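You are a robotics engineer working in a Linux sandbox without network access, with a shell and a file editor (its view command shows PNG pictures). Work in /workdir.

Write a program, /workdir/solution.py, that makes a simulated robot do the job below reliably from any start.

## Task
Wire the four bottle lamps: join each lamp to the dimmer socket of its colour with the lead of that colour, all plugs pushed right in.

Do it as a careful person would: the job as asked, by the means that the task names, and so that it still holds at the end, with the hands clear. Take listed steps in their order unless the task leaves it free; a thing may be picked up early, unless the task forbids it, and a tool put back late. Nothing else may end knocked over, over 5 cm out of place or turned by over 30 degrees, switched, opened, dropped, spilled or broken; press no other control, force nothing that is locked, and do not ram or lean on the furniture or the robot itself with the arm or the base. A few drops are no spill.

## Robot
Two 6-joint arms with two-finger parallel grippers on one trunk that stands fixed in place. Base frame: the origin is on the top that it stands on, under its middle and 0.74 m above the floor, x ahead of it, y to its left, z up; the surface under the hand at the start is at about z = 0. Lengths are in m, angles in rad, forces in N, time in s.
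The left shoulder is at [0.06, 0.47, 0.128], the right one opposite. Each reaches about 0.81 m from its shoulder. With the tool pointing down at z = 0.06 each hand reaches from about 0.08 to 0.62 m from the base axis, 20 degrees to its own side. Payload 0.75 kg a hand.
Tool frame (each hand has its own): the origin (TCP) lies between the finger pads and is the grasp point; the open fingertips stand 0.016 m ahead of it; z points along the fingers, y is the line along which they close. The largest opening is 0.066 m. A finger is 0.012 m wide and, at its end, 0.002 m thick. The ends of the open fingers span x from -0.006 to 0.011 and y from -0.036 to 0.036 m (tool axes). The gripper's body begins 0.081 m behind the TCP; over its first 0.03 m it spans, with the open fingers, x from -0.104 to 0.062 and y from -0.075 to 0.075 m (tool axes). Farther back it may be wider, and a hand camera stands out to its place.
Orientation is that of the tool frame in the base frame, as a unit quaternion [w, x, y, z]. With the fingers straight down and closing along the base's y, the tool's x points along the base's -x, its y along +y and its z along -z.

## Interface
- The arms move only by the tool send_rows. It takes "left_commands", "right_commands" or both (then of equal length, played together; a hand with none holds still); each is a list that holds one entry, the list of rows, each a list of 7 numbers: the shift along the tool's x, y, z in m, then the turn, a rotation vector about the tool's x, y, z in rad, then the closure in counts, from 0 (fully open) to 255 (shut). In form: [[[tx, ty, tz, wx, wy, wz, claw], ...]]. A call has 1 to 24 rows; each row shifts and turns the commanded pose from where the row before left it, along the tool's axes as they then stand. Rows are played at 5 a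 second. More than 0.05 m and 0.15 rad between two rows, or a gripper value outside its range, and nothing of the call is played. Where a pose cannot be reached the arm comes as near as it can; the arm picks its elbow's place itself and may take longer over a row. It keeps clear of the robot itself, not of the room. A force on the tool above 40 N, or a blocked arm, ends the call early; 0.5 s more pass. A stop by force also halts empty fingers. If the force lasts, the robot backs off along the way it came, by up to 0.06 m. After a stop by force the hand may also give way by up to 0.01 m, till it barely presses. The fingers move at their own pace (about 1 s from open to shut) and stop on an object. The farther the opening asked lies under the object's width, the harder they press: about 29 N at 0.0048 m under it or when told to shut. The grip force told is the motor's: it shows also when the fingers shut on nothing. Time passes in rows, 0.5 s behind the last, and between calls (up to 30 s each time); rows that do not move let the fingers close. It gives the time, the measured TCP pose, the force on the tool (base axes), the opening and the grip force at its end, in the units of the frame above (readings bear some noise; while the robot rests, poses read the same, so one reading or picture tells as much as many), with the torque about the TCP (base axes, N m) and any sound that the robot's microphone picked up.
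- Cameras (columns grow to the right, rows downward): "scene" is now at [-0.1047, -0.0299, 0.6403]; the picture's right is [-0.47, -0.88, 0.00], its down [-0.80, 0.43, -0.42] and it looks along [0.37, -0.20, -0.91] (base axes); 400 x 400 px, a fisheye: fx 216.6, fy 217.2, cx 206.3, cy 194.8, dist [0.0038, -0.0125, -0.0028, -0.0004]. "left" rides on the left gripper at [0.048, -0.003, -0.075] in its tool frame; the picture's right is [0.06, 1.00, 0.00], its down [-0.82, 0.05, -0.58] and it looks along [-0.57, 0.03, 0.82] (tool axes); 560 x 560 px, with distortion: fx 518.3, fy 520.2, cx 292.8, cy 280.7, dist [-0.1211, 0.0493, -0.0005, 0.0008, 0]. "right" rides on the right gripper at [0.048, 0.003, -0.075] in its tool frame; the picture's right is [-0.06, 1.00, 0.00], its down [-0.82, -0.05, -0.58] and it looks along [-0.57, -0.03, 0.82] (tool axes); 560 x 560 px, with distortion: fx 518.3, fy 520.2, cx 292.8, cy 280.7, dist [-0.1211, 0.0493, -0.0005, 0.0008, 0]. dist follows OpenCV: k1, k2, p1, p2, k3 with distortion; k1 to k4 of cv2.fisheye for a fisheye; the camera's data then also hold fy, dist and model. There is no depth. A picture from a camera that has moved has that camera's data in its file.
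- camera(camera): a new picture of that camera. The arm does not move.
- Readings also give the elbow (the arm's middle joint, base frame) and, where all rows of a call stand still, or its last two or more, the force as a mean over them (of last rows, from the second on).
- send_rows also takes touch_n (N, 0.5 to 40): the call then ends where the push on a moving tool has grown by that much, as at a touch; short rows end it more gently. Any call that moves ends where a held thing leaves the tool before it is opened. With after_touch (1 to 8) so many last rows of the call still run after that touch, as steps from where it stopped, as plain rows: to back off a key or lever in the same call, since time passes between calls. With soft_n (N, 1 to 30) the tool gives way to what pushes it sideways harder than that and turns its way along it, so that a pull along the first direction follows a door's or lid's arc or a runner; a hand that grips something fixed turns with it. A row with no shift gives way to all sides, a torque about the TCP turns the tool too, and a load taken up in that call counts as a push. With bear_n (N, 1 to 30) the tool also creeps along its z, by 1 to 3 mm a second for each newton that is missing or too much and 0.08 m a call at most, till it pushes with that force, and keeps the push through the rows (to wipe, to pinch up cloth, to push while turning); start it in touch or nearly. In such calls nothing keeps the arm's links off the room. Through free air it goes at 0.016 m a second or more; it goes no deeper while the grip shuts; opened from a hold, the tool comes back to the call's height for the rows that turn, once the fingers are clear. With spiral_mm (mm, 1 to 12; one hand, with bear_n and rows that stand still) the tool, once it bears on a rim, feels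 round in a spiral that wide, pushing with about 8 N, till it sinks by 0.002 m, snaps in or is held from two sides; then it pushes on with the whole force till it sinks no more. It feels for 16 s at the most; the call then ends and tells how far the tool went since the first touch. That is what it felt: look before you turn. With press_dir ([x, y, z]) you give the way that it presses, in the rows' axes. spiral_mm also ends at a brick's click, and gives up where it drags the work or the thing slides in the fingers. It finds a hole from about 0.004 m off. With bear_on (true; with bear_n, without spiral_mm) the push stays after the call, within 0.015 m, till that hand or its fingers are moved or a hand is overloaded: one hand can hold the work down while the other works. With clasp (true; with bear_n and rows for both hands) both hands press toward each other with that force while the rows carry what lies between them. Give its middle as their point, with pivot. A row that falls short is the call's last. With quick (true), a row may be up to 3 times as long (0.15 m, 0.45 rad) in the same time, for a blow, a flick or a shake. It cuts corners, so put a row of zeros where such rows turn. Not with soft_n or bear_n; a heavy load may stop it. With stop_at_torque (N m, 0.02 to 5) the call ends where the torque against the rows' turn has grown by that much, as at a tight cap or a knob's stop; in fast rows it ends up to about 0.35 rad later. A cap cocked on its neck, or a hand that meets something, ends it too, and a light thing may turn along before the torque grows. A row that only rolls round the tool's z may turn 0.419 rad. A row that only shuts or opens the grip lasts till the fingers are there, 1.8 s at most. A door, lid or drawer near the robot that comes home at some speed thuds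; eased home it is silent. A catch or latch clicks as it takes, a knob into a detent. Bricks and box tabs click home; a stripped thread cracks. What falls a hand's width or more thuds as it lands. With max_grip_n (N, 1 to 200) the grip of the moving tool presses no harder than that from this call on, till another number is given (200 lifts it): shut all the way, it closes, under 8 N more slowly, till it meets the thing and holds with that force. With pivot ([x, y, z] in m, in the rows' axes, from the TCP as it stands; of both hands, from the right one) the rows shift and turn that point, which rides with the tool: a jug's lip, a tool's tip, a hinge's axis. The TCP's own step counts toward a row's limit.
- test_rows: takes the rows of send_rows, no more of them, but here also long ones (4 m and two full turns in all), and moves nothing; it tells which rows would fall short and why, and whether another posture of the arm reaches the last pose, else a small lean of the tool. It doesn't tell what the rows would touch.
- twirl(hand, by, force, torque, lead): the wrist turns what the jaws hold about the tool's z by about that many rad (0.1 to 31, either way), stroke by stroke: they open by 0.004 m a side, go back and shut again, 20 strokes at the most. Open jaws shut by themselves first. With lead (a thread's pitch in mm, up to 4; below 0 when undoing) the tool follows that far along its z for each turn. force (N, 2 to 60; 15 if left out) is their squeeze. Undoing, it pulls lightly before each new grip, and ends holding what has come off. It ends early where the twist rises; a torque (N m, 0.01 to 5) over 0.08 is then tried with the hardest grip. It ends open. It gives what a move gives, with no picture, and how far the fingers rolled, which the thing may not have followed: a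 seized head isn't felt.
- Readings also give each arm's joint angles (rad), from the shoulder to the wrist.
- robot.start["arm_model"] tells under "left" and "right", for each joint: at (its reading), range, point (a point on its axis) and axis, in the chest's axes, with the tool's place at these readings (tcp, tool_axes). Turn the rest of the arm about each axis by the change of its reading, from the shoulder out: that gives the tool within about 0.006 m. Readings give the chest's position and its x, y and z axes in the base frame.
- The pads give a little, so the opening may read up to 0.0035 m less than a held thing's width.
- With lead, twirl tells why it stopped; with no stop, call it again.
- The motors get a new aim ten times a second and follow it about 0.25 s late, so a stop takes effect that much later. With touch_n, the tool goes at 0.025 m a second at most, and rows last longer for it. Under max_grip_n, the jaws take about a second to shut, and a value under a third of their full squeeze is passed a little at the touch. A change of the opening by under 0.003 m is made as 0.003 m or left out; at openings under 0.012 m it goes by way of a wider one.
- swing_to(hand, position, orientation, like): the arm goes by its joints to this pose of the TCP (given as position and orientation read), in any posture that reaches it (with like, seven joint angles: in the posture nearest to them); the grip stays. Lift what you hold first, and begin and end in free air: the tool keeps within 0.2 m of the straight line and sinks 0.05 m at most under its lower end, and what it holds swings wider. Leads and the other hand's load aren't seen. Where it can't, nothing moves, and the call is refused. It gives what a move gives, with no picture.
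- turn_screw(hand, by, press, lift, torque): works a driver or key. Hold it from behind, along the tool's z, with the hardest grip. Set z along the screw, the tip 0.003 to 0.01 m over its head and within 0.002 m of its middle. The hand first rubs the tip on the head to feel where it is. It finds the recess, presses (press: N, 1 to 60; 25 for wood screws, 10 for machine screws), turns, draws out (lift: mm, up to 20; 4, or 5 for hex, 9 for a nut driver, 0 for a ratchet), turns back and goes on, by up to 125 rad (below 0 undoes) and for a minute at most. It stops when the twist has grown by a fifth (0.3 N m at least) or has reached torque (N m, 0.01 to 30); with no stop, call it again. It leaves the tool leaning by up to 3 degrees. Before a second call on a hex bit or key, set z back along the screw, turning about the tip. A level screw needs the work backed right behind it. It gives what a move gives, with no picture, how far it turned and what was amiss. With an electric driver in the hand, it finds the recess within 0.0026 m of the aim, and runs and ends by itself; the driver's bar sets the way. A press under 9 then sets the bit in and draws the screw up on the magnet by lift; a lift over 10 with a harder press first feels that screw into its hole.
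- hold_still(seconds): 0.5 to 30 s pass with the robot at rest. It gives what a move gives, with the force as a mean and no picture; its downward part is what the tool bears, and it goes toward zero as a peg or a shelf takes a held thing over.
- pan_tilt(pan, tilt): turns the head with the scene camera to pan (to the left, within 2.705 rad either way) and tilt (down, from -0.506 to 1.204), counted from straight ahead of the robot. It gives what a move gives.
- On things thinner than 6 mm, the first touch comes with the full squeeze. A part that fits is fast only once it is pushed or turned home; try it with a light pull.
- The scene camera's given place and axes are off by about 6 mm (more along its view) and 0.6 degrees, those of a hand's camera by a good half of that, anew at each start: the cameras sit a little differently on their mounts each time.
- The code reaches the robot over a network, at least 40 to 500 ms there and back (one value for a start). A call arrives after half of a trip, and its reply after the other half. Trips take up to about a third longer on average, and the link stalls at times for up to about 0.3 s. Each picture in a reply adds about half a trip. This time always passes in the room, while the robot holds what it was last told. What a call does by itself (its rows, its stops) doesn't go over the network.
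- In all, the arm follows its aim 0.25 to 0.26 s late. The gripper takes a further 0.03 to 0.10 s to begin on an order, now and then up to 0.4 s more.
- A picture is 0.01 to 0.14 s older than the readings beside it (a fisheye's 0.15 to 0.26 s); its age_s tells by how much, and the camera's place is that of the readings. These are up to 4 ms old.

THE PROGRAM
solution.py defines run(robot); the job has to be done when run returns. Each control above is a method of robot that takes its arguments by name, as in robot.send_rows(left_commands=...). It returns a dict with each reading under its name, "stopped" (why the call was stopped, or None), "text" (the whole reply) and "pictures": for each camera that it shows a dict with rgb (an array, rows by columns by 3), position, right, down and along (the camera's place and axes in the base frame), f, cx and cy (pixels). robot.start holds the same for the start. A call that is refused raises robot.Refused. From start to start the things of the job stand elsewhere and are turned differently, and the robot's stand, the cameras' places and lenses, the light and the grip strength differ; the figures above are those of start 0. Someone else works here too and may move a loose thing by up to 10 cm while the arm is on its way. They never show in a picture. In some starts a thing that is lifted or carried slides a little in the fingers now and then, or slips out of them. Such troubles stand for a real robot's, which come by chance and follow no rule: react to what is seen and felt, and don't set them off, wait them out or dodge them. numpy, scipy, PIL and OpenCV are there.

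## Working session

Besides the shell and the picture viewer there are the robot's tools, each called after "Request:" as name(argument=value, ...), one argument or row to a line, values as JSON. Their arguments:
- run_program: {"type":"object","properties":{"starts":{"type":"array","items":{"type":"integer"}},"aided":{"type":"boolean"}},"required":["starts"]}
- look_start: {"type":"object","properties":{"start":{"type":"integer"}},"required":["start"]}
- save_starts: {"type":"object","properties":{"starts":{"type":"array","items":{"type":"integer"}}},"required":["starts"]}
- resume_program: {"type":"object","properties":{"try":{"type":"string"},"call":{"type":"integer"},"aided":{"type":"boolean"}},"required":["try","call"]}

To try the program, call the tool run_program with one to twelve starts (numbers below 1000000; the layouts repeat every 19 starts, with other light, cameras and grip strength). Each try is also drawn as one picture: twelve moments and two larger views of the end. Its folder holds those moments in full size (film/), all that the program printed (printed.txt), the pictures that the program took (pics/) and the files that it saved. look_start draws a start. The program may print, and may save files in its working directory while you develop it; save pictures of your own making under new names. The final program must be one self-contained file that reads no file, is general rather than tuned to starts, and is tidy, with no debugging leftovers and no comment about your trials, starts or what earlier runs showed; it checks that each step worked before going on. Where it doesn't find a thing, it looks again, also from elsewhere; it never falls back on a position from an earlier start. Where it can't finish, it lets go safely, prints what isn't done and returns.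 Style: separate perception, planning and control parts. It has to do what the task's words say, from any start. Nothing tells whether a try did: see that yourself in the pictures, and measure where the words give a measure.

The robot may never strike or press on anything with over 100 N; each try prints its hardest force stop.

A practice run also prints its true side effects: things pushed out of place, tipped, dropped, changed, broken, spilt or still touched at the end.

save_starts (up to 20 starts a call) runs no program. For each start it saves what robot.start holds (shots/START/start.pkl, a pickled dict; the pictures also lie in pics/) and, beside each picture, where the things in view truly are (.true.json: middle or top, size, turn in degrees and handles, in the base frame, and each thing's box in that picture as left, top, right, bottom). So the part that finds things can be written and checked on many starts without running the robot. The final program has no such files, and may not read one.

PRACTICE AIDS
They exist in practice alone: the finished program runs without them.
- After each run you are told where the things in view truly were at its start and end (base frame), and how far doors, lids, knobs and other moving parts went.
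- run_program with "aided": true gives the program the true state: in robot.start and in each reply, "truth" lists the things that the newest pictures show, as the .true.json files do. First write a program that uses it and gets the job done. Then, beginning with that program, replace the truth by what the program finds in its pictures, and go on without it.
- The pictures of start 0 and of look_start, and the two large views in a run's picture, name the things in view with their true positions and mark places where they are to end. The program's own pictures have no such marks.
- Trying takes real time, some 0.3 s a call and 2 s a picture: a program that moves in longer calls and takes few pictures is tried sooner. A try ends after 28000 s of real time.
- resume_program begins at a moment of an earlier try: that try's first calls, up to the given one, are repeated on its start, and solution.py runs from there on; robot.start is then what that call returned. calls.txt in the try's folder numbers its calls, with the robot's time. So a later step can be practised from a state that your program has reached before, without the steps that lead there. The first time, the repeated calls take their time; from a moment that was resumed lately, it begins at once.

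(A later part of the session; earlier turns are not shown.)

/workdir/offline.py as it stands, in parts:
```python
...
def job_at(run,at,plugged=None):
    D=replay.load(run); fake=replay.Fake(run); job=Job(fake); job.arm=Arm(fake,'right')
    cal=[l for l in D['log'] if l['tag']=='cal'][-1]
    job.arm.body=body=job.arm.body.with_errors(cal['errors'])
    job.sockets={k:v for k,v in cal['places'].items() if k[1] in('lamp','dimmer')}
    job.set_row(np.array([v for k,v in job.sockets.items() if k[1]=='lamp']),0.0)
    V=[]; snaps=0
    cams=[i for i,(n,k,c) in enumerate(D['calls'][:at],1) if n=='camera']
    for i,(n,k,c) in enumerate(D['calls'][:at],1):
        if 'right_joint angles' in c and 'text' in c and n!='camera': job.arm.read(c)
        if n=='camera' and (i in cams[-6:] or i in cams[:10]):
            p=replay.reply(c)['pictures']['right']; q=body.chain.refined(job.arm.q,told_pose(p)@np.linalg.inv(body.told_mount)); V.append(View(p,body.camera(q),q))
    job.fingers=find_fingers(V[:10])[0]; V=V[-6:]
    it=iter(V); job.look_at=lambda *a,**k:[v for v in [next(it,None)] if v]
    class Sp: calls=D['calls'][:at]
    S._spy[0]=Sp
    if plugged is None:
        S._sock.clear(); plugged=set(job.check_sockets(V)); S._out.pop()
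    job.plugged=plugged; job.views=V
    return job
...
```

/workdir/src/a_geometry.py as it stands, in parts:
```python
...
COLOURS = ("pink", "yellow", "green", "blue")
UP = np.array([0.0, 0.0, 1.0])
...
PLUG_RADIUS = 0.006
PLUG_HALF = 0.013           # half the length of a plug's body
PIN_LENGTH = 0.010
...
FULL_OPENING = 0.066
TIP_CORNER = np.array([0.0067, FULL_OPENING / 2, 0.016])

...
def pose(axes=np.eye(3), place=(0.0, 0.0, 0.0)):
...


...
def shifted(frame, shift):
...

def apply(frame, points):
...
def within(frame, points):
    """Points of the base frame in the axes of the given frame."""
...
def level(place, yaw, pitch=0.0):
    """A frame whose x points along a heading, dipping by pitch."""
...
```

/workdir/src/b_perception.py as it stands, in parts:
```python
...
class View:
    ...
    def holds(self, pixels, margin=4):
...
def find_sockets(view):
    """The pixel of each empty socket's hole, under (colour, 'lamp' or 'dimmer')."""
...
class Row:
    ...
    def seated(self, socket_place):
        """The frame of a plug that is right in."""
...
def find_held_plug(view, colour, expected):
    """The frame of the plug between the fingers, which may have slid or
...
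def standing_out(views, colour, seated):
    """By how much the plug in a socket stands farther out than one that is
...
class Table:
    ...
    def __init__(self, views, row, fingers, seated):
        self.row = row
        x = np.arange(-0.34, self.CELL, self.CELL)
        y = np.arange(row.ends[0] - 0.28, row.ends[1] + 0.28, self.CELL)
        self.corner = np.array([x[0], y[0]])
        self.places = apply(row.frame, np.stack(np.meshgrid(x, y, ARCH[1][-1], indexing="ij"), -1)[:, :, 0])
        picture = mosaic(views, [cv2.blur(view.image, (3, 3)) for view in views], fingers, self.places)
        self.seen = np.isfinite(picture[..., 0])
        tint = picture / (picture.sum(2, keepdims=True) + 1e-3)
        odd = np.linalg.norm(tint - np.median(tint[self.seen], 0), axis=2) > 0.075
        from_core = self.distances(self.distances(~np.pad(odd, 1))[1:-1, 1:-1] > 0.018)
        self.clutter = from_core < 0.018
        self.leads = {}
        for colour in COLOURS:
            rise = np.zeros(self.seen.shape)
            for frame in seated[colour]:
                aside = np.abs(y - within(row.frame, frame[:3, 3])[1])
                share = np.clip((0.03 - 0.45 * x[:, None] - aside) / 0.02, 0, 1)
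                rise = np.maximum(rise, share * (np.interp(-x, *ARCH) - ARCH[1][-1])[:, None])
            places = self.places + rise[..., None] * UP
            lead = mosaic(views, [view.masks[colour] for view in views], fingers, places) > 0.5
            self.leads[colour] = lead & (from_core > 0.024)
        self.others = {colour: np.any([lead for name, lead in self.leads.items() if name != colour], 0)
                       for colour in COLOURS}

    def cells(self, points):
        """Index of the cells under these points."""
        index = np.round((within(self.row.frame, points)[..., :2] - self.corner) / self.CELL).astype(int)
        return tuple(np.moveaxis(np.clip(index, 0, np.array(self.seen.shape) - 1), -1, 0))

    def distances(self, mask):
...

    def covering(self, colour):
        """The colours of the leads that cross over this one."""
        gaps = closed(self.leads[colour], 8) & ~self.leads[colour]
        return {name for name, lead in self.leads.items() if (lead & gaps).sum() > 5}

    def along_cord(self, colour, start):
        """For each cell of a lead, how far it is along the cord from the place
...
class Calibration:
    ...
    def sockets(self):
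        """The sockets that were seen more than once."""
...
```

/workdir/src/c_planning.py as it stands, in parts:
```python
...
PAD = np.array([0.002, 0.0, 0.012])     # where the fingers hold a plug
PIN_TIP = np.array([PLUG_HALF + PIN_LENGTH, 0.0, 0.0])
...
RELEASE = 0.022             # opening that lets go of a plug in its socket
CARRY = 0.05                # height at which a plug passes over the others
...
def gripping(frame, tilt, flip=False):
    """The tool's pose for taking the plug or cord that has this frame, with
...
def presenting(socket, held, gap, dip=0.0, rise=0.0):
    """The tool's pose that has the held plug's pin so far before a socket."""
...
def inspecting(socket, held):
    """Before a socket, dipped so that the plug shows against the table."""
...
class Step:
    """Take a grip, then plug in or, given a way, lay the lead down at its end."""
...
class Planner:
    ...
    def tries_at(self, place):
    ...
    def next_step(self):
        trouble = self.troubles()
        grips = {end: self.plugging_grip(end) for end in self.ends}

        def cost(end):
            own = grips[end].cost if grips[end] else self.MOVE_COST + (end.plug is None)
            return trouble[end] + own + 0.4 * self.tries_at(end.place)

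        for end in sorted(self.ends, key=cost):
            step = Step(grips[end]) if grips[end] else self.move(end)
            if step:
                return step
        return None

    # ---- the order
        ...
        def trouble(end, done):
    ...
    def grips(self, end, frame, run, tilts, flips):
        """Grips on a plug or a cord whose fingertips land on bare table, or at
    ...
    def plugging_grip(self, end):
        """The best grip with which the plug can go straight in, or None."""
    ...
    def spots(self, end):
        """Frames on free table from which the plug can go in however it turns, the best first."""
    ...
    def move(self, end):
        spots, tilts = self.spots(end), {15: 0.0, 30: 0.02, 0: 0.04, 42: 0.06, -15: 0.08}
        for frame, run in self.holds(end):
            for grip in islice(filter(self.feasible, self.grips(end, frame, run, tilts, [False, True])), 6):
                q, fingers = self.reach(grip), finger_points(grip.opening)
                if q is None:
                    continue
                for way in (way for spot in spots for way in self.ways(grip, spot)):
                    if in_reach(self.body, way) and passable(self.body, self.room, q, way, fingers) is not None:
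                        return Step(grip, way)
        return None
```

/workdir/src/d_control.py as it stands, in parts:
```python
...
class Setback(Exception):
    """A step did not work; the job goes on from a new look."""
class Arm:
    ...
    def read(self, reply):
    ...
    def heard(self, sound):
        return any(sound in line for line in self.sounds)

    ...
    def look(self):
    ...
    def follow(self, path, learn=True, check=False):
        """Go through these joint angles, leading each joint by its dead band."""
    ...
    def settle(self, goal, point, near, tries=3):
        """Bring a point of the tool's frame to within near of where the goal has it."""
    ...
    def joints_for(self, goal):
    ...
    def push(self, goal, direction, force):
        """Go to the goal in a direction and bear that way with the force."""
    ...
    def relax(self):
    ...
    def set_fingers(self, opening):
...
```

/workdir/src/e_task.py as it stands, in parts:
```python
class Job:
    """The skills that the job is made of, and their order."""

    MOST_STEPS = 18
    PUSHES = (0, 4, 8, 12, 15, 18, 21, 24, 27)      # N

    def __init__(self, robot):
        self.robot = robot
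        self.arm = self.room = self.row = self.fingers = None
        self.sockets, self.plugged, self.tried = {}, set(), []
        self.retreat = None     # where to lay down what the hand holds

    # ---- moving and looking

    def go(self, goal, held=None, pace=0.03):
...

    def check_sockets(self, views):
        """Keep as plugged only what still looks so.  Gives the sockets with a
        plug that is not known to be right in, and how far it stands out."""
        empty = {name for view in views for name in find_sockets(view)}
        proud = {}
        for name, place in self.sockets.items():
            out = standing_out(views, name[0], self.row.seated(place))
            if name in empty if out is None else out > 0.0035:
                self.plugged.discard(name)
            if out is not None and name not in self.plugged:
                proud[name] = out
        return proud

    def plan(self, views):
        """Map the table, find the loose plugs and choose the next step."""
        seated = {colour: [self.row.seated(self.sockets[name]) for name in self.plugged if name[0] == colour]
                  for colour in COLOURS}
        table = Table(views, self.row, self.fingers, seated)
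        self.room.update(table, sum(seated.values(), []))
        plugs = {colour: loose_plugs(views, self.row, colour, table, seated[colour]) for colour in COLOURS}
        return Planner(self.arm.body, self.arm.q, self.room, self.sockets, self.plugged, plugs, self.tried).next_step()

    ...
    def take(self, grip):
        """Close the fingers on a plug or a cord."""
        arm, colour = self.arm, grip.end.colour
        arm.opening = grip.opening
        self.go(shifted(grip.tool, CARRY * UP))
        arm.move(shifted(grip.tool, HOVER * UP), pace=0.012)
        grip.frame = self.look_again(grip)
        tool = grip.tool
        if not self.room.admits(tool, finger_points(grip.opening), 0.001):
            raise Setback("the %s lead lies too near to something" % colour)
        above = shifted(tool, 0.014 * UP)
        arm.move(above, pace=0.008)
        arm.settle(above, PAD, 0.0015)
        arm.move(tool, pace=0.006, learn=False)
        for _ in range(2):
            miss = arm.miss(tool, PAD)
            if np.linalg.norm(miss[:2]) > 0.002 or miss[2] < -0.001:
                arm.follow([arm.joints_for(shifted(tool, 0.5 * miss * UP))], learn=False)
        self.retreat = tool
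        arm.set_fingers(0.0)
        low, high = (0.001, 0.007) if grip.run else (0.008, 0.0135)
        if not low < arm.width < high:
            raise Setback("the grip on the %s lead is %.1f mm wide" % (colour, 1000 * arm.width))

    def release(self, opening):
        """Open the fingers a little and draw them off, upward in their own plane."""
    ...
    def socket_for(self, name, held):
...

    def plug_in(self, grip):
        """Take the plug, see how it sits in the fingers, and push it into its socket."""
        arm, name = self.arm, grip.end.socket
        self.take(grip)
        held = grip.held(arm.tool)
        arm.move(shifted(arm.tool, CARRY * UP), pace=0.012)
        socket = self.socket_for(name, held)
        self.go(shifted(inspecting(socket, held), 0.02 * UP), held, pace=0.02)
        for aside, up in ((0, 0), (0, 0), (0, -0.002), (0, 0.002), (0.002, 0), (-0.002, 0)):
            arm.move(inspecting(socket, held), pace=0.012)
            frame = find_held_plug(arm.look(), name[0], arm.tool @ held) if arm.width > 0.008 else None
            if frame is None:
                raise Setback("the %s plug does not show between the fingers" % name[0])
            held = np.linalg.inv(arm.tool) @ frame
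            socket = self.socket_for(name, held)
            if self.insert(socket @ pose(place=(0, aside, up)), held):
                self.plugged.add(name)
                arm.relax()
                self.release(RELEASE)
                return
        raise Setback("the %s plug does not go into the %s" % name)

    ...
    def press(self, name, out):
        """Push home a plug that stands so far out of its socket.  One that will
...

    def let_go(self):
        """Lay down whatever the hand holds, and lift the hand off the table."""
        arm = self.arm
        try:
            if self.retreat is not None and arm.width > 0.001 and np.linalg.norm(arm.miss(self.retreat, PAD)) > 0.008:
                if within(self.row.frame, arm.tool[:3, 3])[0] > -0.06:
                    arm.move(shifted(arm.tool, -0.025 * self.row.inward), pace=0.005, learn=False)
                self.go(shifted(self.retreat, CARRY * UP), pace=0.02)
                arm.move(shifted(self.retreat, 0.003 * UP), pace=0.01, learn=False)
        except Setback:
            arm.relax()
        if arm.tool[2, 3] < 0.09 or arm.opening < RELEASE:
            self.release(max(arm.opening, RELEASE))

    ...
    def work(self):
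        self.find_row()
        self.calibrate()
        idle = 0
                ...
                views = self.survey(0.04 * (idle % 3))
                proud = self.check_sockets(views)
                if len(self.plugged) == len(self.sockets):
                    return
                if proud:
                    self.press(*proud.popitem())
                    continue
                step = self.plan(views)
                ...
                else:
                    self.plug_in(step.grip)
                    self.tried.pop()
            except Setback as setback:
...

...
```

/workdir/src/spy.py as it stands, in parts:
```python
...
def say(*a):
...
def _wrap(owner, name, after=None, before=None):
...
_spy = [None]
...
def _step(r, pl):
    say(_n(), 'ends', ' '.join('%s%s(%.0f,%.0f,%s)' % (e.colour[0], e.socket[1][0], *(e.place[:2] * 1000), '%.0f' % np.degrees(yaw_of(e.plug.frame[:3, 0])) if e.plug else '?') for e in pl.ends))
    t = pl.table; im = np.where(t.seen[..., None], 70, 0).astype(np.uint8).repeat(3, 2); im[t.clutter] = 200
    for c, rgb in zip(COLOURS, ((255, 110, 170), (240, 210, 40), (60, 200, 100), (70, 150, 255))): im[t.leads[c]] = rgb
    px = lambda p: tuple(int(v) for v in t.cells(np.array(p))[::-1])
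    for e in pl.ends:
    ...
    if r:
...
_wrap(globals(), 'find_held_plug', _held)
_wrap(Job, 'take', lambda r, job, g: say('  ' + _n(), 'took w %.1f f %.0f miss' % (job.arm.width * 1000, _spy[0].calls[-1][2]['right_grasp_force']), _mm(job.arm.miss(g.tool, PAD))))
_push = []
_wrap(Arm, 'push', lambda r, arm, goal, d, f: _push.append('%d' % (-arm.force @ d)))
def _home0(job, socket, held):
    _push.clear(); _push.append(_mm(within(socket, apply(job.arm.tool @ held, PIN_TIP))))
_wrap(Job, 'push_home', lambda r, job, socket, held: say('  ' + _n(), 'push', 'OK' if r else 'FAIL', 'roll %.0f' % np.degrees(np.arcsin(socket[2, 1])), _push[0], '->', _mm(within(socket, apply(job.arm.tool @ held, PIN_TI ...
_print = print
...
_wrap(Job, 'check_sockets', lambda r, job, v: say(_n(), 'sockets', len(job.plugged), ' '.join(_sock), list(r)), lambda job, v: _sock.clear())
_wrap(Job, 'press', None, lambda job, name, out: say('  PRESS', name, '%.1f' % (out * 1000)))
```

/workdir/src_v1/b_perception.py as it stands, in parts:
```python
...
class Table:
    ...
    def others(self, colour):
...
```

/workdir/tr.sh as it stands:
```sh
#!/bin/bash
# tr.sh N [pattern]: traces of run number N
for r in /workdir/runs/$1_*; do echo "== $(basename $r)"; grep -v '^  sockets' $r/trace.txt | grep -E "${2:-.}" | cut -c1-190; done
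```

View /workdir/view/m.png

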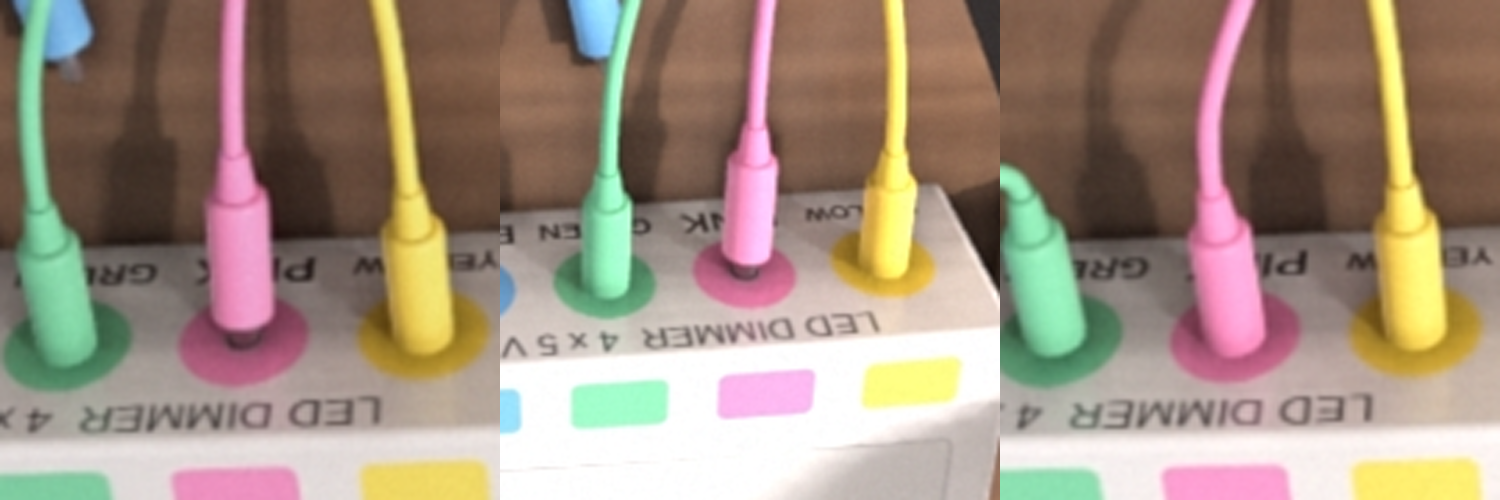

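```bash
cd /workdir && cp -r src src_v2 && python3 - <<'E'
def sub(p, old, new):
    s=open(p).read(); assert s.count(old)==1,(p,old,s.count(old)); open(p,'w').write(s.replace(old,new))
B='src/b_perception.py'; C='src/c_planning.py'; D='src/d_control.py'; T='src/e_task.py'
sub(B,'''                       for colour in COLOURS}

    def cells''','''                       for colour in COLOURS}
        self.arches = np.zeros_like(self.seen)
        for colour in COLOURS:
            for frame in seated[colour]:
                self.arches |= self.along_cord(colour, frame[:3, 3]) < 0.12

    def cells''')
sub(B,'''    def covering(self, colour):''','''    def overhung(self, colour, frame):
        """Whether a cord passes over this plug or cord, so that the fingers
        would straddle it or lift it along."""
        def within_strip(mask, back, ahead, half):
            x, y = np.meshgrid(np.arange(back, ahead, self.CELL), np.arange(-half, half, self.CELL))
            return mask[self.cells(apply(frame, np.stack([x, y, 0 * x], -1)))].sum() > 5

        return (within_strip(self.arches, -0.035, 0.025, 0.015)
                or within_strip(self.others[colour], -PLUG_HALF, PLUG_HALF + PIN_LENGTH / 2, 0.003))

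    def arch_between(self, first, second):
        return bool(self.arches[self.cells(np.linspace(first, second, 200))].any())

    def covering(self, colour):''')
sub(C,'''        grips = {end: self.plugging_grip(end) for end in self.ends}

        def cost(end):
            own = grips[end].cost if grips[end] else self.MOVE_COST + (end.plug is None)
            return trouble[end] + own + 0.4 * self.tries_at(end.place)

        for end in sorted(self.ends, key=cost):
            step = Step(grips[end]) if grips[end] else self.move(end)
            if step:
                return step
        return None
''','''        grips = [grip for grip in map(self.plugging_grip, self.ends) if grip]
        clear = {grip.end: grip for grip in grips if not self.table.overhung(grip.end.colour, grip.frame)}

        def cost(end):
            own = clear[end].cost if end in clear else self.MOVE_COST + (end.plug is None)
            return trouble[end] + own + 0.4 * self.tries_at(end.place)

        for end in sorted(self.ends, key=cost):
            step = Step(clear[end]) if end in clear else self.move(end)
            if step:
                return step
        return Step(grips[0]) if grips else None
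''')
sub(C,'''        for frame, run in self.holds(end):
            for grip in''','''        for frame, run in self.holds(end):
            if self.table.overhung(end.colour, frame):
                continue
            spots.sort(key=lambda spot: self.table.arch_between(frame[:3, 3], spot[:3, 3]))
            for grip in''')
sub(D,'''        return any(sound in line for line in self.sounds)''','''        """How often that sound has been heard so far."""
        return sum(line.count(sound) for line in self.sounds)''')
sub(T,'''        self.sockets, self.plugged, self.tried = {}, set(), []
''','''        self.sockets, self.tried = {}, []
        self.plugged = {}       # socket -> how many pops had been heard when its plug snapped in
''')
a=open(T).read()
i=a.index('    def check_sockets'); j=a.index('    def plan(')
a=a[:i]+'''    def check_sockets(self, views):
        """Keep as plugged only what still looks so.  Gives the sockets with a
        plug in them that is not right in."""
        empty = {name for view in views for name in find_sockets(view)}
        hanging_in = []
        for name, place in self.sockets.items():
            out = None if name in empty else standing_out(views, name[0], self.row.seated(place))
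            popped = name in self.plugged and self.arm.heard("pop") > self.plugged[name]
            if name in empty or popped and (out or 0) > 0.005:
                self.plugged.pop(name, None)
            if out is not None and name not in self.plugged:
                hanging_in.append(name)
        return hanging_in

'''+a[j:]
i=a.index('    def plug_in('); j=a.index('    def let_go(')
a=a[:i]+'''    def pick_up(self, grip):
        """Lift a plug off the table; gives its frame in the tool's axes."""
        self.take(grip)
        held = grip.held(self.arm.tool)
        self.arm.move(shifted(self.arm.tool, CARRY * UP), pace=0.012)
        return held

    def draw_out(self, name):
        """Take a plug out of the socket that it hangs in; gives its frame in the tool's axes."""
        arm, lying = self.arm, level(PLUG_RADIUS * UP, 0.0)
        held = np.linalg.inv(gripping(shifted(lying, (-0.001, 0, 0)), np.radians(40))) @ lying
        socket = self.socket_for(name, held)
        tool = presenting(socket, held, -0.003)
        arm.set_fingers(RELEASE)
        self.go(shifted(tool, 0.035 * socket[:3, 2]))
        arm.move(tool, pace=0.006)
        arm.settle(tool, PAD, 0.002)
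        arm.set_fingers(0.0)
        if not PLUG_GRIP[0] < arm.width < PLUG_GRIP[1]:
            raise Setback("the %s plug is not in the %s" % name)
        self.retreat = gripping(level((socket[:3, 3] - 0.09 * self.row.inward) * [1, 1, 0], self.row.yaw), 0.3)
        arm.move(presenting(socket, held, 0.02), pace=0.005, learn=False)
        return held

    def plug_in(self, name, held):
        """See how the plug sits in the fingers, and push it into its socket."""
        arm = self.arm
        socket = self.socket_for(name, held)
        self.go(shifted(inspecting(socket, held), 0.02 * UP), held, pace=0.02)
        for aside, up, most in self.ATTEMPTS:
            arm.move(inspecting(socket, held), pace=0.012)
            frame = find_held_plug(arm.look(), name[0], arm.tool @ held) if arm.width > PLUG_GRIP[0] else None
            if frame is None:
                raise Setback("the %s plug does not show between the fingers" % name[0])
            held = np.linalg.inv(arm.tool) @ frame
            socket = self.socket_for(name, held)
            if self.insert(socket @ pose(place=(0, aside, up)), held, most):
                self.plugged[name] = arm.heard("pop")
                arm.relax()
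                self.release(RELEASE)
                return
        raise Setback("the %s plug does not go into the %s" % name)

    def insert(self, socket, held, most):
        """Bring the pin to the socket and push it home; failing that, draw back."""
        arm, pin = self.arm, apply(held, PIN_TIP)
        arm.move(presenting(socket, held, 0.02), pace=0.01)
        for gap in (0.013, 0.007, 0.002):
            arm.follow([arm.joints_for(presenting(socket, held, gap))])
        arm.settle(presenting(socket, held, 0.001), pin, 0.002)
        if self.push_home(socket, held, most):
            return True
        arm.relax()
        arm.move(presenting(socket, held, 0.015), pace=0.005, learn=False)
        return False

    def push_home(self, socket, held, most):
        """Push straight and ever harder till the plug snaps in.  Gives up where
        the pin stands on the socket's face or the plug slides in the fingers."""
        arm, pin = self.arm, apply(held, PIN_TIP)
        snaps = arm.heard("snap")
        for force in (0, 4, 8, *range(12, most + 1, 3)):
            depth = within(socket, apply(arm.tool, pin))[0]
            missed = force > 15 and depth < 0.45 * PIN_LENGTH
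            if missed or depth > PIN_LENGTH + 0.002 or np.linalg.norm(arm.force) > 35:
                break
            arm.push(presenting(socket, held, -min(depth + 0.003, PIN_LENGTH + 0.003)), self.row.inward, force)
            if arm.heard("snap") > snaps:
                return True
        return False

'''+a[j:]
open(T,'w').write(a)
sub(T,'''    PUSHES = (0, 4, 8, 12, 15, 18, 21, 24, 27)      # N
''','''    ATTEMPTS = ((0, 0, 21), (0, 0, 21), (0, -0.002, 24),        # aim aside and up (m), hardest push (N)
                (0, 0.002, 24), (0.002, 0, 27), (-0.002, 0, 27))
''')
sub(T,'''        arm.opening = grip.opening
        self.go(''','''        arm.set_fingers(grip.opening)
        self.go(''')
sub(T,'''        self.retreat = tool
        arm.set_fingers(0.0)
        low, high = (0.001, 0.007) if grip.run else (0.008, 0.0135)
''','''        if arm.force[2] > 7:        # the fingertips bear on the table
            arm.follow([arm.joints_for(shifted(arm.tool, 0.001 * UP))], learn=False)
        self.retreat = tool
        arm.set_fingers(0.0)
        low, high = CORD_GRIP if grip.run else PLUG_GRIP
''')
sub(T,'''                proud = self.check_sockets(views)''','''                hanging_in = self.check_sockets(views)''')
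sub(T,'''                if proud:
                    self.press(*proud.popitem())
''','''                if hanging_in:
                    self.plug_in(hanging_in[0], self.draw_out(hanging_in[0]))
''')
sub(T,'''                    self.plug_in(step.grip)
''','''                    self.plug_in(step.grip.end.socket, self.pick_up(step.grip))
''')
sub(T,'MOST_STEPS = 18','MOST_STEPS = 24')
sub('src/a_geometry.py','''TIP_CORNER = ''','''PLUG_GRIP = (0.008, 0.0135)     # openings at which it holds a plug's body
CORD_GRIP = (0.001, 0.007)
TIP_CORNER = ''')
S='src/spy.py'
sub(S,"def _home0(job, socket, held):","def _home0(job, socket, held, most):")
sub(S,"lambda r, job, socket, held: say","lambda r, job, socket, held, most: say")
sub(S,"_wrap(Job, 'press', None, lambda job, name, out: say('  PRESS', name, '%.1f' % (out * 1000)))","_wrap(Job, 'draw_out', None, lambda job, name: say('  DRAW OUT', name))")
sub(S,"    px = lambda p","    im[t.arches] //= 2\n    px = lambda p")
sub(S,"for e in pl.ends))\n","for e in pl.ends), 'under:', *[e.colour[0] + e.socket[1][0] for e in pl.ends if pl.table.overhung(e.colour, e.frame)])\n")
sub(S,"f %.0f miss' % (job.arm.width * 1000, _spy[0].calls[-1][2]['right_grasp_force'])","f %.0f fz %.0f miss' % (job.arm.width * 1000, _spy[0].calls[-1][2]['right_grasp_force'], job.arm.force[2])")
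sub('offline.py',"plugged=set(job.check_sockets(V))","plugged=dict.fromkeys(job.check_sockets(V),0)")
E
python3 build.py dev spy && python3 offline.py 012_start8 138 205 359 && cp view/m.png view/m1.png && python3 offline.py 012_start10 135 208 483 && python3 -c "
import cv2,numpy as np
cv2.imwrite('view/m.png',np.vstack([cv2.imread('view/m1.png'),cv2.imread('view/m.png')]))"
```

```text
[138] ends pd(362,11,-31) pl(411,93,-31) yl(376,-163,2) gl(387,-442,14) gd(362,-349,14) bl(346,-312,6) under: yl
  STEP pink dimmer plug run 0.00 open 26 tilt 40 flip 0 cost 0.00 turn 0 [-2.  0.] [362.5  10.6]
t 3.1
[205] ends pd(363,11,-31) pl(412,93,-31) yd(418,-135,15) gl(386,-443,15) gd(362,-349,15) bl(332,-302,-50) under: yd
  STEP pink dimmer plug run 0.00 open 26 tilt 40 flip 0 cost 0.00 turn 0 [-2.  0.] [362.5  10.8]
t 2.9
[359] ends pd(362,11,-30) pl(411,93,-31) yd(401,-191,15) under:
  STEP yellow dimmer plug run 0.00 open 22 tilt 40 flip 0 cost 0.00 turn 0 [-2.  2.] [ 401.  -191.3]
t 3.0
[135] ends pd(270,-37,-32) pl(321,43,-32) gl(224,-361,-20) gd(256,-270,-18) bl(357,-322,4) bd(351,-226,4) under:
  STEP green dimmer plug run 0.00 open 26 tilt 30 flip 0 cost 0.00 turn 0 [-2.  0.] [ 256.1 -269.9]
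t 4.0
[208] ends pd(270,-37,-32) pl(321,43,-32) gl(224,-370,-55) bl(357,-322,4) bd(350,-226,2) under: bd
  STEP green lamp plug run 0.00 open 26 tilt 40 flip 0 cost 0.00 turn 0 [-2.  0.] [ 223.7 -369.8]
t 3.5
[483] ends bd(353,-225,11) under: bd
  STEP blue dimmer MOVE run 0.08 open 18 tilt 15 flip 0 cost 0.00 turn 0 [0. 0.] [ 284.8 -242.2] -> [ 223.5 -256.3]
t 2.8
```

View /workdir/view/m.png

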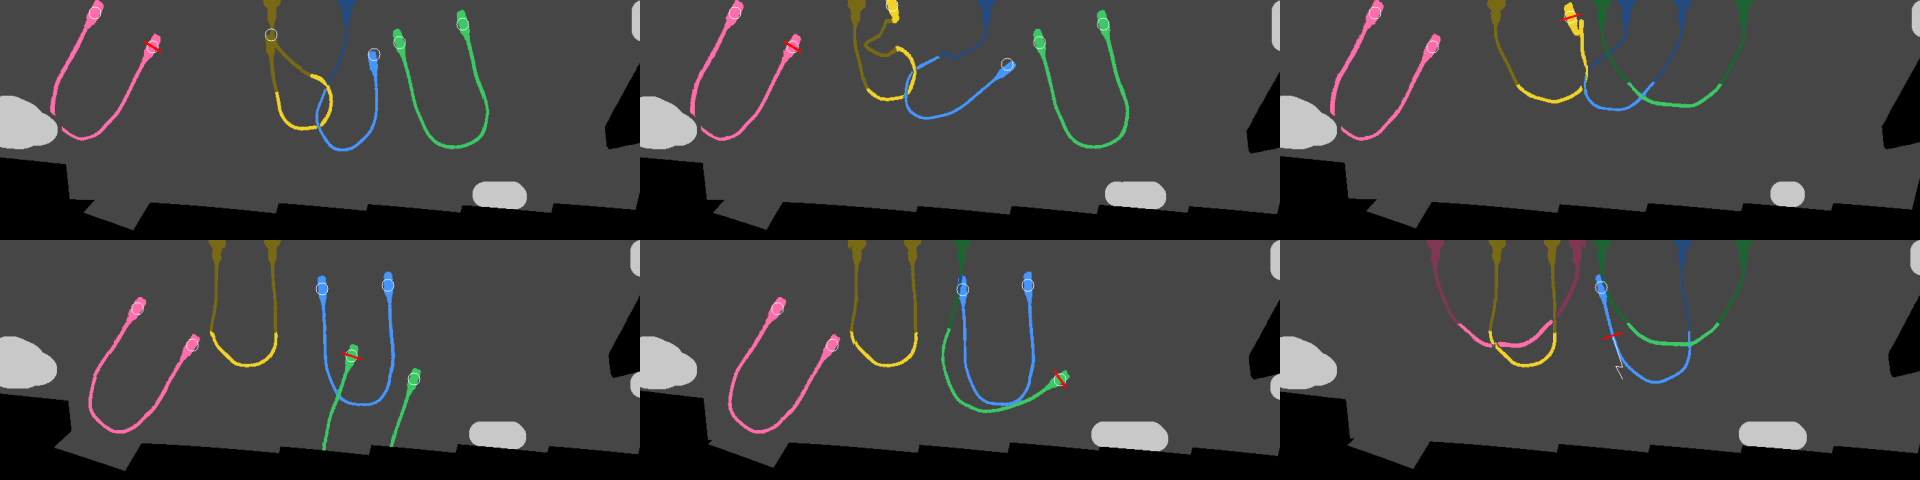

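Request:
run_program(
  starts=[4,5,6,7,9,11],
  aided=true,
)

```text
start 4: the program ran to its end; ended at 934 s after 625 calls; force stops 0; side effects: none; picture: runs/013_start4/film.png
truly, at the start (base frame, m): pink lead middle [0.209, -0.062, 0.003]; yellow lead middle [0.227, -0.205, 0.003]; yellow plug middle [0.339, -0.185, 0.006], turned -105.0 degrees; yellow plug middle [0.315, -0.278, 0.006], turned -105.0 degrees; blue lead middle [0.268, -0.4, 0.003]; blue plug middle [0.345, -0.323, 0.006], turned -73.0 degrees; blue plug middle [0.386, -0.409, 0.006], turned -71.0 degrees; green lead middle [0.259, -0.422, 0.004]; green plug middle [0.363, -0.364, 0.006], turned -83.0 degrees; green plug middle [0.36, -0.459, 0.006], turned -81.0 degrees; sorter base middle [0.315, 0.39, 0.051], turned -90.0 degrees; coin sorter leaflet middle [0.584, 0.39, 0.133], turned -90.0 degrees; green coin tube middle [0.208, 0.498, 0.035], turned 90.0 degrees; purple coin tube middle [0.208, 0.444, 0.035], turned 90.0 degrees; pink coin tube middle [0.208, 0.39, 0.035], turned 90.0 degrees; tube holder middle [0.208, 0.39, 0.007], turned -90.0 degrees
truly, at the end (base frame, m): pink lead middle [0.317, -0.09, 0.016]; pink plug middle [0.406, -0.192, 0.031], turned -90.0 degrees; yellow lead middle [0.334, -0.092, 0.024]; yellow plug middle [0.407, -0.075, 0.032], turned -90.0 degrees; yellow plug middle [0.406, -0.155, 0.032], turned -92.0 degrees; blue lead middle [0.305, -0.305, 0.015]; blue plug middle [0.407, -0.264, 0.032], turned -90.0 degrees; blue plug middle [0.407, -0.345, 0.032], turned -90.0 degrees; green lead middle [0.315, -0.332, 0.019]; green plug middle [0.407, -0.228, 0.032], turned -90.0 degrees; sorter base middle [0.315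, 0.39, 0.051], turned -90.0 degrees; coin sorter leaflet middle [0.584, 0.39, 0.133], turned -90.0 degrees; green coin tube middle [0.208, 0.498, 0.035], turned 90.0 degrees; purple coin tube middle [0.208, 0.444, 0.035], turned 90.0 degrees; pink coin tube middle [0.208, 0.39, 0.035], turned 90.0 degrees; tube holder middle [0.208, 0.39, 0.007], turned -90.0 degrees
setback: the yellow lead is not where it was
setback: the yellow lead is not where it was
setback: the yellow lead is not where it was
All four lamps are wired to the dimmer.

start 5: the program ran to its end; ended at 521 s after 460 calls; force stops 0; side effects: none; picture: runs/013_start5/film.png
truly, at the start (base frame, m): pink lead middle [0.207, -0.083, 0.004]; yellow lead middle [0.234, -0.128, 0.003]; blue lead middle [0.271, -0.283, 0.003]; blue plug middle [0.373, -0.231, 0.006], turned -88.0 degrees; blue plug middle [0.376, -0.327, 0.006], turned -88.0 degrees; green lead middle [0.263, -0.414, 0.003]; green plug middle [0.377, -0.414, 0.006], turned -115.0 degrees; green plug middle [0.336, -0.501, 0.006], turned -115.0 degrees; sorter base middle [0.315, 0.39, 0.051], turned -90.0 degrees; coin sorter leaflet middle [0.584, 0.39, 0.133], turned -90.0 degrees; green coin tube middle [0.208, 0.498, 0.035], turned 90.0 degrees; purple coin tube middle [0.208, 0.444, 0.035], turned 90.0 degrees; pink coin tube middle [0.208, 0.39, 0.035], turned 90.0 degrees; tube holder middle [0.208, 0.39, 0.007], turned -90.0 degrees; blue coin tube middle [0.208, 0.336, 0.035], turned 90.0 degrees; yellow coin tube middle [0.208, 0.282, 0.035], turned 90.0 degrees
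truly, at the end (base frame, m): pink lead middle [0.315, -0.089, 0.019]; pink plug middle [0.407, -0.192, 0.032], turned -90.0 degrees; yellow lead middle [0.305, -0.109, 0.016]; yellow plug middle [0.407, -0.075, 0.032], turned -91.0 degrees; yellow plug middle [0.407, -0.156, 0.032], turned -90.0 degrees; blue lead middle [0.305, -0.306, 0.016]; blue plug middle [0.406, -0.264, 0.032], turned -90.0 degrees; blue plug middle [0.407, -0.345, 0.032], turned -90.0 degrees; green lead middle [0.314, -0.332, 0.021]; green plug middle [0.406, -0.228, 0.032], turned -90.0 degrees; sorter base middle [0.315, 0.39, 0.051], turned -90.0 degrees; coin sorter leaflet middle [0.584, 0.39, 0.133], turned -90.0 degrees; green coin tube middle [0.208, 0.498, 0.035], turned 90.0 degrees; purple coin tube middle [0.208, 0.444, 0.035], turned 90.0 degrees; pink coin tube middle [0.208, 0.39, 0.035], turned 90.0 degrees; tube holder middle [0.208, 0.39, 0.007], turned -90.0 degrees
setback: the pink plug sits too badly in the fingers for its lamp
All four lamps are wired to the dimmer.

start 6: the program ran to its end; ended at 546 s after 497 calls; force stops 0; side effects: none; picture: runs/013_start6/film.png
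truly, at the start (base frame, m): pink lead middle [0.234, -0.107, 0.004]; yellow lead middle [0.242, -0.086, 0.003]; yellow plug middle [0.304, -0.183, 0.007], turned -126.0 degrees; blue lead middle [0.237, -0.261, 0.003]; blue plug middle [0.348, -0.24, 0.006], turned -104.0 degrees; blue plug middle [0.325, -0.333, 0.006], turned -104.0 degrees; green lead middle [0.207, -0.324, 0.004]; green plug middle [0.317, -0.292, 0.006], turned -99.0 degrees; green plug middle [0.301, -0.387, 0.006], turned -100.0 degrees; sorter base middle [0.315, 0.39, 0.051], turned -90.0 degrees; coin sorter leaflet middle [0.584, 0.39, 0.133], turned -90.0 degrees; green coin tube middle [0.208, 0.498, 0.035], turned 90.0 degrees; purple coin tube middle [0.208, 0.444, 0.035], turned 90.0 degrees; pink coin tube middle [0.208, 0.39, 0.035], turned 90.0 degrees; tube holder middle [0.208, 0.39, 0.007], turned -90.0 degrees; blue coin tube middle [0.208, 0.336, 0.035], turned 90.0 degrees
truly, at the end (base frame, m): pink lead middle [0.314, -0.088, 0.017]; pink plug middle [0.406, -0.191, 0.031], turned -92.0 degrees; yellow lead middle [0.308, -0.102, 0.014]; yellow plug middle [0.407, -0.075, 0.032], turned -90.0 degrees; yellow plug middle [0.407, -0.156, 0.032], turned -90.0 degrees; blue lead middle [0.305, -0.3, 0.016]; blue plug middle [0.406, -0.264, 0.032], turned -90.0 degrees; blue plug middle [0.407, -0.345, 0.032], turned -90.0 degrees; green lead middle [0.315, -0.33, 0.02]; green plug middle [0.406, -0.228, 0.032], turned -90.0 degrees; sorter base middle [0.315, 0.39, 0.051], turned -90.0 degrees; coin sorter leaflet middle [0.584, 0.39, 0.133], turned -90.0 degrees; green coin tube middle [0.208, 0.498, 0.035], turned 90.0 degrees; purple coin tube middle [0.208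, 0.444, 0.035], turned 90.0 degrees; pink coin tube middle [0.208, 0.39, 0.035], turned 90.0 degrees; tube holder middle [0.208, 0.39, 0.007], turned -90.0 degrees
setback: the yellow lead is not where it was
All four lamps are wired to the dimmer.

start 7: the program ran to its end; ended at 635 s after 447 calls; force stops 0; side effects: none; picture: runs/013_start7/film.png
truly, at the start (base frame, m): pink lead middle [0.232, 0.091, 0.004]; yellow lead middle [0.278, -0.008, 0.003]; blue lead middle [0.275, -0.286, 0.003]; blue plug middle [0.388, -0.271, 0.006], turned -58.0 degrees; green lead middle [0.244, -0.345, 0.004]; green plug middle [0.357, -0.336, 0.006], turned -62.0 degrees; coin sorter leaflet middle [0.584, 0.44, 0.133], turned -90.0 degrees; sorter base middle [0.315, 0.44, 0.051], turned -90.0 degrees; pink coin tube middle [0.208, 0.44, 0.035], turned 90.0 degrees; purple coin tube middle [0.208, 0.494, 0.035], turned 90.0 degrees; green coin tube middle [0.208, 0.548, 0.035], turned 90.0 degrees; blue coin tube middle [0.208, 0.386, 0.035], turned 90.0 degrees; tube holder middle [0.208, 0.44, 0.007], turned -90.0 degrees; yellow coin tube middle [0.208, 0.332, 0.035], turned 90.0 degrees; bottle-top hopper middle [0.235, 0.225, 0.028], turned 90.0 degrees
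truly, at the end (base frame, m): pink lead middle [0.315, -0.038, 0.019]; pink plug middle [0.407, -0.142, 0.032], turned -90.0 degrees; yellow lead middle [0.305, -0.06, 0.014]; yellow plug middle [0.406, -0.025, 0.031], turned -90.0 degrees; yellow plug middle [0.407, -0.106, 0.032], turned -90.0 degrees; blue lead middle [0.305, -0.251, 0.016]; blue plug middle [0.406, -0.214, 0.032], turned -91.0 degrees; blue plug middle [0.407, -0.295, 0.032], turned -90.0 degrees; green lead middle [0.315, -0.281, 0.02]; green plug middle [0.407, -0.178, 0.032], turned -90.0 degrees; coin sorter leaflet middle [0.584, 0.44, 0.133], turned -90.0 degrees; sorter base middle [0.315, 0.44, 0.051], turned -90.0 degrees; pink coin tube middle [0.208, 0.44, 0.035], turned 90.0 degrees; purple coin tube middle [0.208, 0.494, 0.035], turned 90.0 degrees; green coin tube middle [0.208, 0.548, 0.035], turned 90.0 degrees; blue coin tube middle [0.208, 0.386, 0.035], turned 90.0 degrees
All four lamps are wired to the dimmer.

start 9: the program ran to its end; ended at 509 s after 380 calls; force stops 0; side effects: none; picture: runs/013_start9/film.png
truly, at the start (base frame, m): pink lead middle [0.165, 0.008, 0.003]; yellow lead middle [0.249, -0.157, 0.004]; yellow plug middle [0.355, -0.173, 0.007], turned -72.0 degrees; blue lead middle [0.261, -0.241, 0.004]; blue plug middle [0.37, -0.236, 0.006], turned -112.0 degrees; blue plug middle [0.346, -0.318, 0.006], turned -111.0 degrees; green lead middle [0.343, -0.425, 0.003]; green plug middle [0.452, -0.391, 0.006], turned -98.0 degrees; green plug middle [0.439, -0.486, 0.006], turned -98.0 degrees; sorter base middle [0.315, 0.39, 0.051], turned -90.0 degrees; coin sorter leaflet middle [0.584, 0.39, 0.133], turned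 -90.0 degrees; green coin tube middle [0.208, 0.498, 0.035], turned 90.0 degrees; purple coin tube middle [0.208, 0.444, 0.035], turned 90.0 degrees; pink coin tube middle [0.208, 0.39, 0.035], turned 90.0 degrees; tube holder middle [0.208, 0.39, 0.007], turned -90.0 degrees; blue coin tube middle [0.208, 0.336, 0.035], turned 90.0 degrees
truly, at the end (base frame, m): pink lead middle [0.315, -0.089, 0.018]; yellow lead middle [0.305, -0.166, 0.013]; blue lead middle [0.308, -0.286, 0.018]; blue plug middle [0.407, -0.345, 0.032], turned -90.0 degrees; green lead middle [0.326, -0.387, 0.01]; green plug middle [0.442, -0.39, 0.006], turned -109.0 degrees; green plug middle [0.407, -0.435, 0.031], turned -90.0 degrees; sorter base middle [0.315, 0.39, 0.051], turned -90.0 degrees; coin sorter leaflet middle [0.584, 0.39, 0.133], turned -90.0 degrees; green coin tube middle [0.208, 0.498, 0.035], turned 90.0 degrees; purple coin tube middle [0.208, 0.444, 0.035], turned 90.0 degrees; pink coin tube middle [0.208, 0.39, 0.035], turned 90.0 degrees; tube holder middle [0.208, 0.39, 0.007], turned -90.0 degrees; blue coin tube middle [0.208, 0.336, 0.035], turned 90.0 degrees; yellow coin tube middle [0.208, 0.282, 0.035], turned 90.0 degrees; bottle-top hopper middle [0.235, 0.175, 0.028], turned 90.0 degrees
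setback: the table is not to be seen
setback: the table is not to be seen
setback: the table is not to be seen
setback: the table is not to be seen
setback: the table is not to be seen
setback: the table is not to be seen
setback: the table is not to be seen
setback: the table is not to be seen
setback: the table is not to be seen
setback: the table is not to be seen
setback: the table is not to be seen
setback: the table is not to be seen
setback: the table is not to be seen
setback: the table is not to be seen
setback: the table is not to be seen
gave up: there is no free way
not done: the yellow plug is not in its dimmer socket
not done: the green plug is not in its dimmer socket

start 11: the program ran to its end; ended at 543 s after 502 calls; force stops 1, the hardest at 47 N; side effects: none; picture: runs/013_start11/film.png
truly, at the start (base frame, m): pink lead middle [0.153, -0.09, 0.003]; yellow lead middle [0.21, -0.249, 0.003]; yellow plug middle [0.3, -0.194, 0.006], turned -92.0 degrees; yellow plug middle [0.324, -0.291, 0.006], turned -86.0 degrees; blue lead middle [0.199, -0.263, 0.004]; blue plug middle [0.313, -0.238, 0.006], turned -96.0 degrees; blue plug middle [0.288, -0.329, 0.006], turned -104.0 degrees; green lead middle [0.294, -0.521, 0.003]; green plug middle [0.373, -0.439, 0.006], turned -69.0 degrees; green plug middle [0.408, -0.528, 0.006], turned -69.0 degrees; sorter base middle [0.315, 0.39, 0.051], turned -90.0 degrees; coin sorter leaflet middle [0.584, 0.39, 0.133], turned -90.0 degrees; green coin tube middle [0.208, 0.498, 0.035], turned 90.0 degrees; purple coin tube middle [0.208, 0.444, 0.035], turned 90.0 degrees; pink coin tube middle [0.208, 0.39, 0.035], turned 90.0 degrees; tube holder middle [0.208, 0.39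, 0.007], turned -90.0 degrees
truly, at the end (base frame, m): pink lead middle [0.316, -0.089, 0.015]; pink plug middle [0.407, -0.192, 0.032], turned -90.0 degrees; yellow lead middle [0.327, -0.164, 0.019]; yellow plug middle [0.407, -0.075, 0.032], turned -90.0 degrees; yellow plug middle [0.406, -0.156, 0.032], turned -90.0 degrees; blue lead middle [0.308, -0.286, 0.016]; blue plug middle [0.407, -0.264, 0.032], turned -90.0 degrees; blue plug middle [0.407, -0.345, 0.032], turned -90.0 degrees; green lead middle [0.316, -0.316, 0.021]; green plug middle [0.407, -0.228, 0.032], turned -91.0 degrees; sorter base middle [0.315, 0.39, 0.051], turned -90.0 degrees; coin sorter leaflet middle [0.584, 0.39, 0.133], turned -90.0 degrees; green coin tube middle [0.208, 0.498, 0.035], turned 90.0 degrees; purple coin tube middle [0.208, 0.444, 0.035], turned 90.0 degrees; pink coin tube middle [0.208, 0.39, 0.035], turned 90.0 degrees; tube holder middle [0.208, 0.39, 0.007], turned -90.0 degrees
setback: stopped in row 1 (right hand): the force on the tool passed its limit at 47 N (the readings are from after the stop); the commanded pose is now the measured one
All four lamps are wired to the dimmer.
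```

```bash
cd /workdir; ./tr.sh 013 'MOVE|setback|gave|FAIL|DRAW|None|NO STEP|cpu|not done|Error' | uniq -f1 -c | cut -c1-170; tail -32 runs/013_start9/trace.txt | head -18 | cut -c1-170
```

```text
      1 == 013_start11
      1 [165] setback: stopped in row 1 (right hand): the force on the tool passed its limit at 47 N (the readings are from after the stop); the commanded pose is now the
      1   STEP pink lamp MOVE run 0.00 open 26 tilt 15 flip 0 cost 0.00 turn 0 [-2.  0.] [249.7 -32.3] -> [295.2 -28.2]
      1 cpu 51 s; sounds []
      1 == 013_start4
      1   [301] push FAIL roll 0 [-1.9 -0.1  0.5] -> [13.8  0.9 -0.2] 8 13 20 24 26 30 18
      1   STEP yellow lamp MOVE run 0.07 open 18 tilt 15 flip 0 cost 0.00 turn 0 [0. 0.] [ 260.5 -186.3] -> [ 191.8 -178. ]
      1   STEP yellow dimmer MOVE run 0.04 open 18 tilt 15 flip 0 cost 0.00 turn 0 [0. 0.] [ 248.  -238.1] -> [ 242. -202.]
      1 [423] setback: the yellow lead is not where it was
      1   STEP yellow dimmer MOVE run 0.06 open 18 tilt 15 flip 0 cost 0.00 turn 0 [0. 0.] [ 233.2 -226.8] -> [ 224.7 -192. ]
      1 [449] setback: the yellow lead is not where it was
      1   STEP yellow dimmer MOVE run 0.08 open 18 tilt 15 flip 0 cost 0.00 turn 0 [0. 0.] [ 218.7 -214.3] -> [ 207.4 -181.9]
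      1 [475] setback: the yellow lead is not where it was
      1   STEP yellow dimmer MOVE run 0.10 open 18 tilt 15 flip 0 cost 0.00 turn 0 [0. 0.] [ 202.5 -202.1] -> [ 193.2 -173.7]
      1 cpu 74 s; sounds [(304, 'pop'), (395, 'pop')]
      1 == 013_start5
      1   [115] push FAIL roll 0 [-1.7  0.1  0.2] -> [ 4.2  0.6 -0.8] 7 10 18 19 23
      1 [119] setback: the pink plug sits too badly in the fingers for its lamp
      1 cpu 48 s; sounds []
      1 == 013_start6
      1   STEP yellow dimmer MOVE run 0.13 open 18 tilt 15 flip 0 cost 0.00 turn 0 [0. 0.] [ 252.8 -103.3] -> [240.2 -81.6]
      1   STEP yellow dimmer MOVE run 0.13 open 18 tilt 15 flip 0 cost 0.00 turn 0 [0. 0.] [247.5 -83.2] -> [240.2 -81.6]
      1   STEP yellow dimmer MOVE run 0.16 open 18 tilt 15 flip 0 cost 0.00 turn 0 [0. 0.] [228.9 -58.3] -> [267.9 -24.9]
      1 [426] setback: the yellow lead is not where it was
      1 cpu 62 s; sounds []
      1 == 013_start7
      1   STEP pink dimmer MOVE run 0.08 open 12 tilt 15 flip 0 cost 0.30 turn 0 [0.  2.8] [256.6  -5.1] -> [271.9 -59.9]
      1 cpu 48 s; sounds []
      1 == 013_start9
      1   STEP green lamp MOVE run 0.04 open 22 tilt 30 flip 0 cost 0.12 turn -12 [0. 0.] [ 390.2 -474.1] -> [ 317.  -467.2]
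      2   NO STEP
     15 [380] setback: the table is not to be seen
      1 [380] gave up: there is no free way
      1 [380] not done: the yellow plug is not in its dimmer socket
      1 [380] not done: the green plug is not in its dimmer socket
      1 cpu 107 s; sounds []
[318] sockets 5 b:0.1 b:-0.3 p:0.6 p:0.3 y:0.4 []
[318] ends yd(394,-222,18) gl(373,-478,-17) gd(422,-384,?) under:
  STEP green lamp plug run 0.00 open 26 tilt 40 flip 0 cost 0.00 turn 0 [-2.  0.] [ 372.5 -477.8]
  [323] refind [-0.5 -0.1  0.4] dip 0
  [329] took w 10.6 f 33 fz 0 miss [-5.5 -2.7 -5.4]
  [335] held [ 2.7 -0.1  0.4] [-1.6  0.4]
  [343] push OK roll -12 [-2.5 -0.7  0.1] -> [11.   0.4 -0.2] 8 12 21 17
[365] sockets 6 g:2.0 b:0.1 b:0.1 p:0.8 p:-0.2 y:0.4 []
[365] ends yd(394,-222,18) gd(422,-380,?) under:
  NO STEP
[380] sockets 6 g:2.3 b:0.3 b:0.1 p:0.9 p:0.6 y:1.3 []
[380] ends yd(395,-225,36) gd(422,-380,?) under: yd
  NO STEP
[380] setback: the table is not to be seen
[380] setback: the table is not to be seen
[380] setback: the table is not to be seen
[380] setback: the table is not to be seen
[380] setback: the table is not to be seen
```

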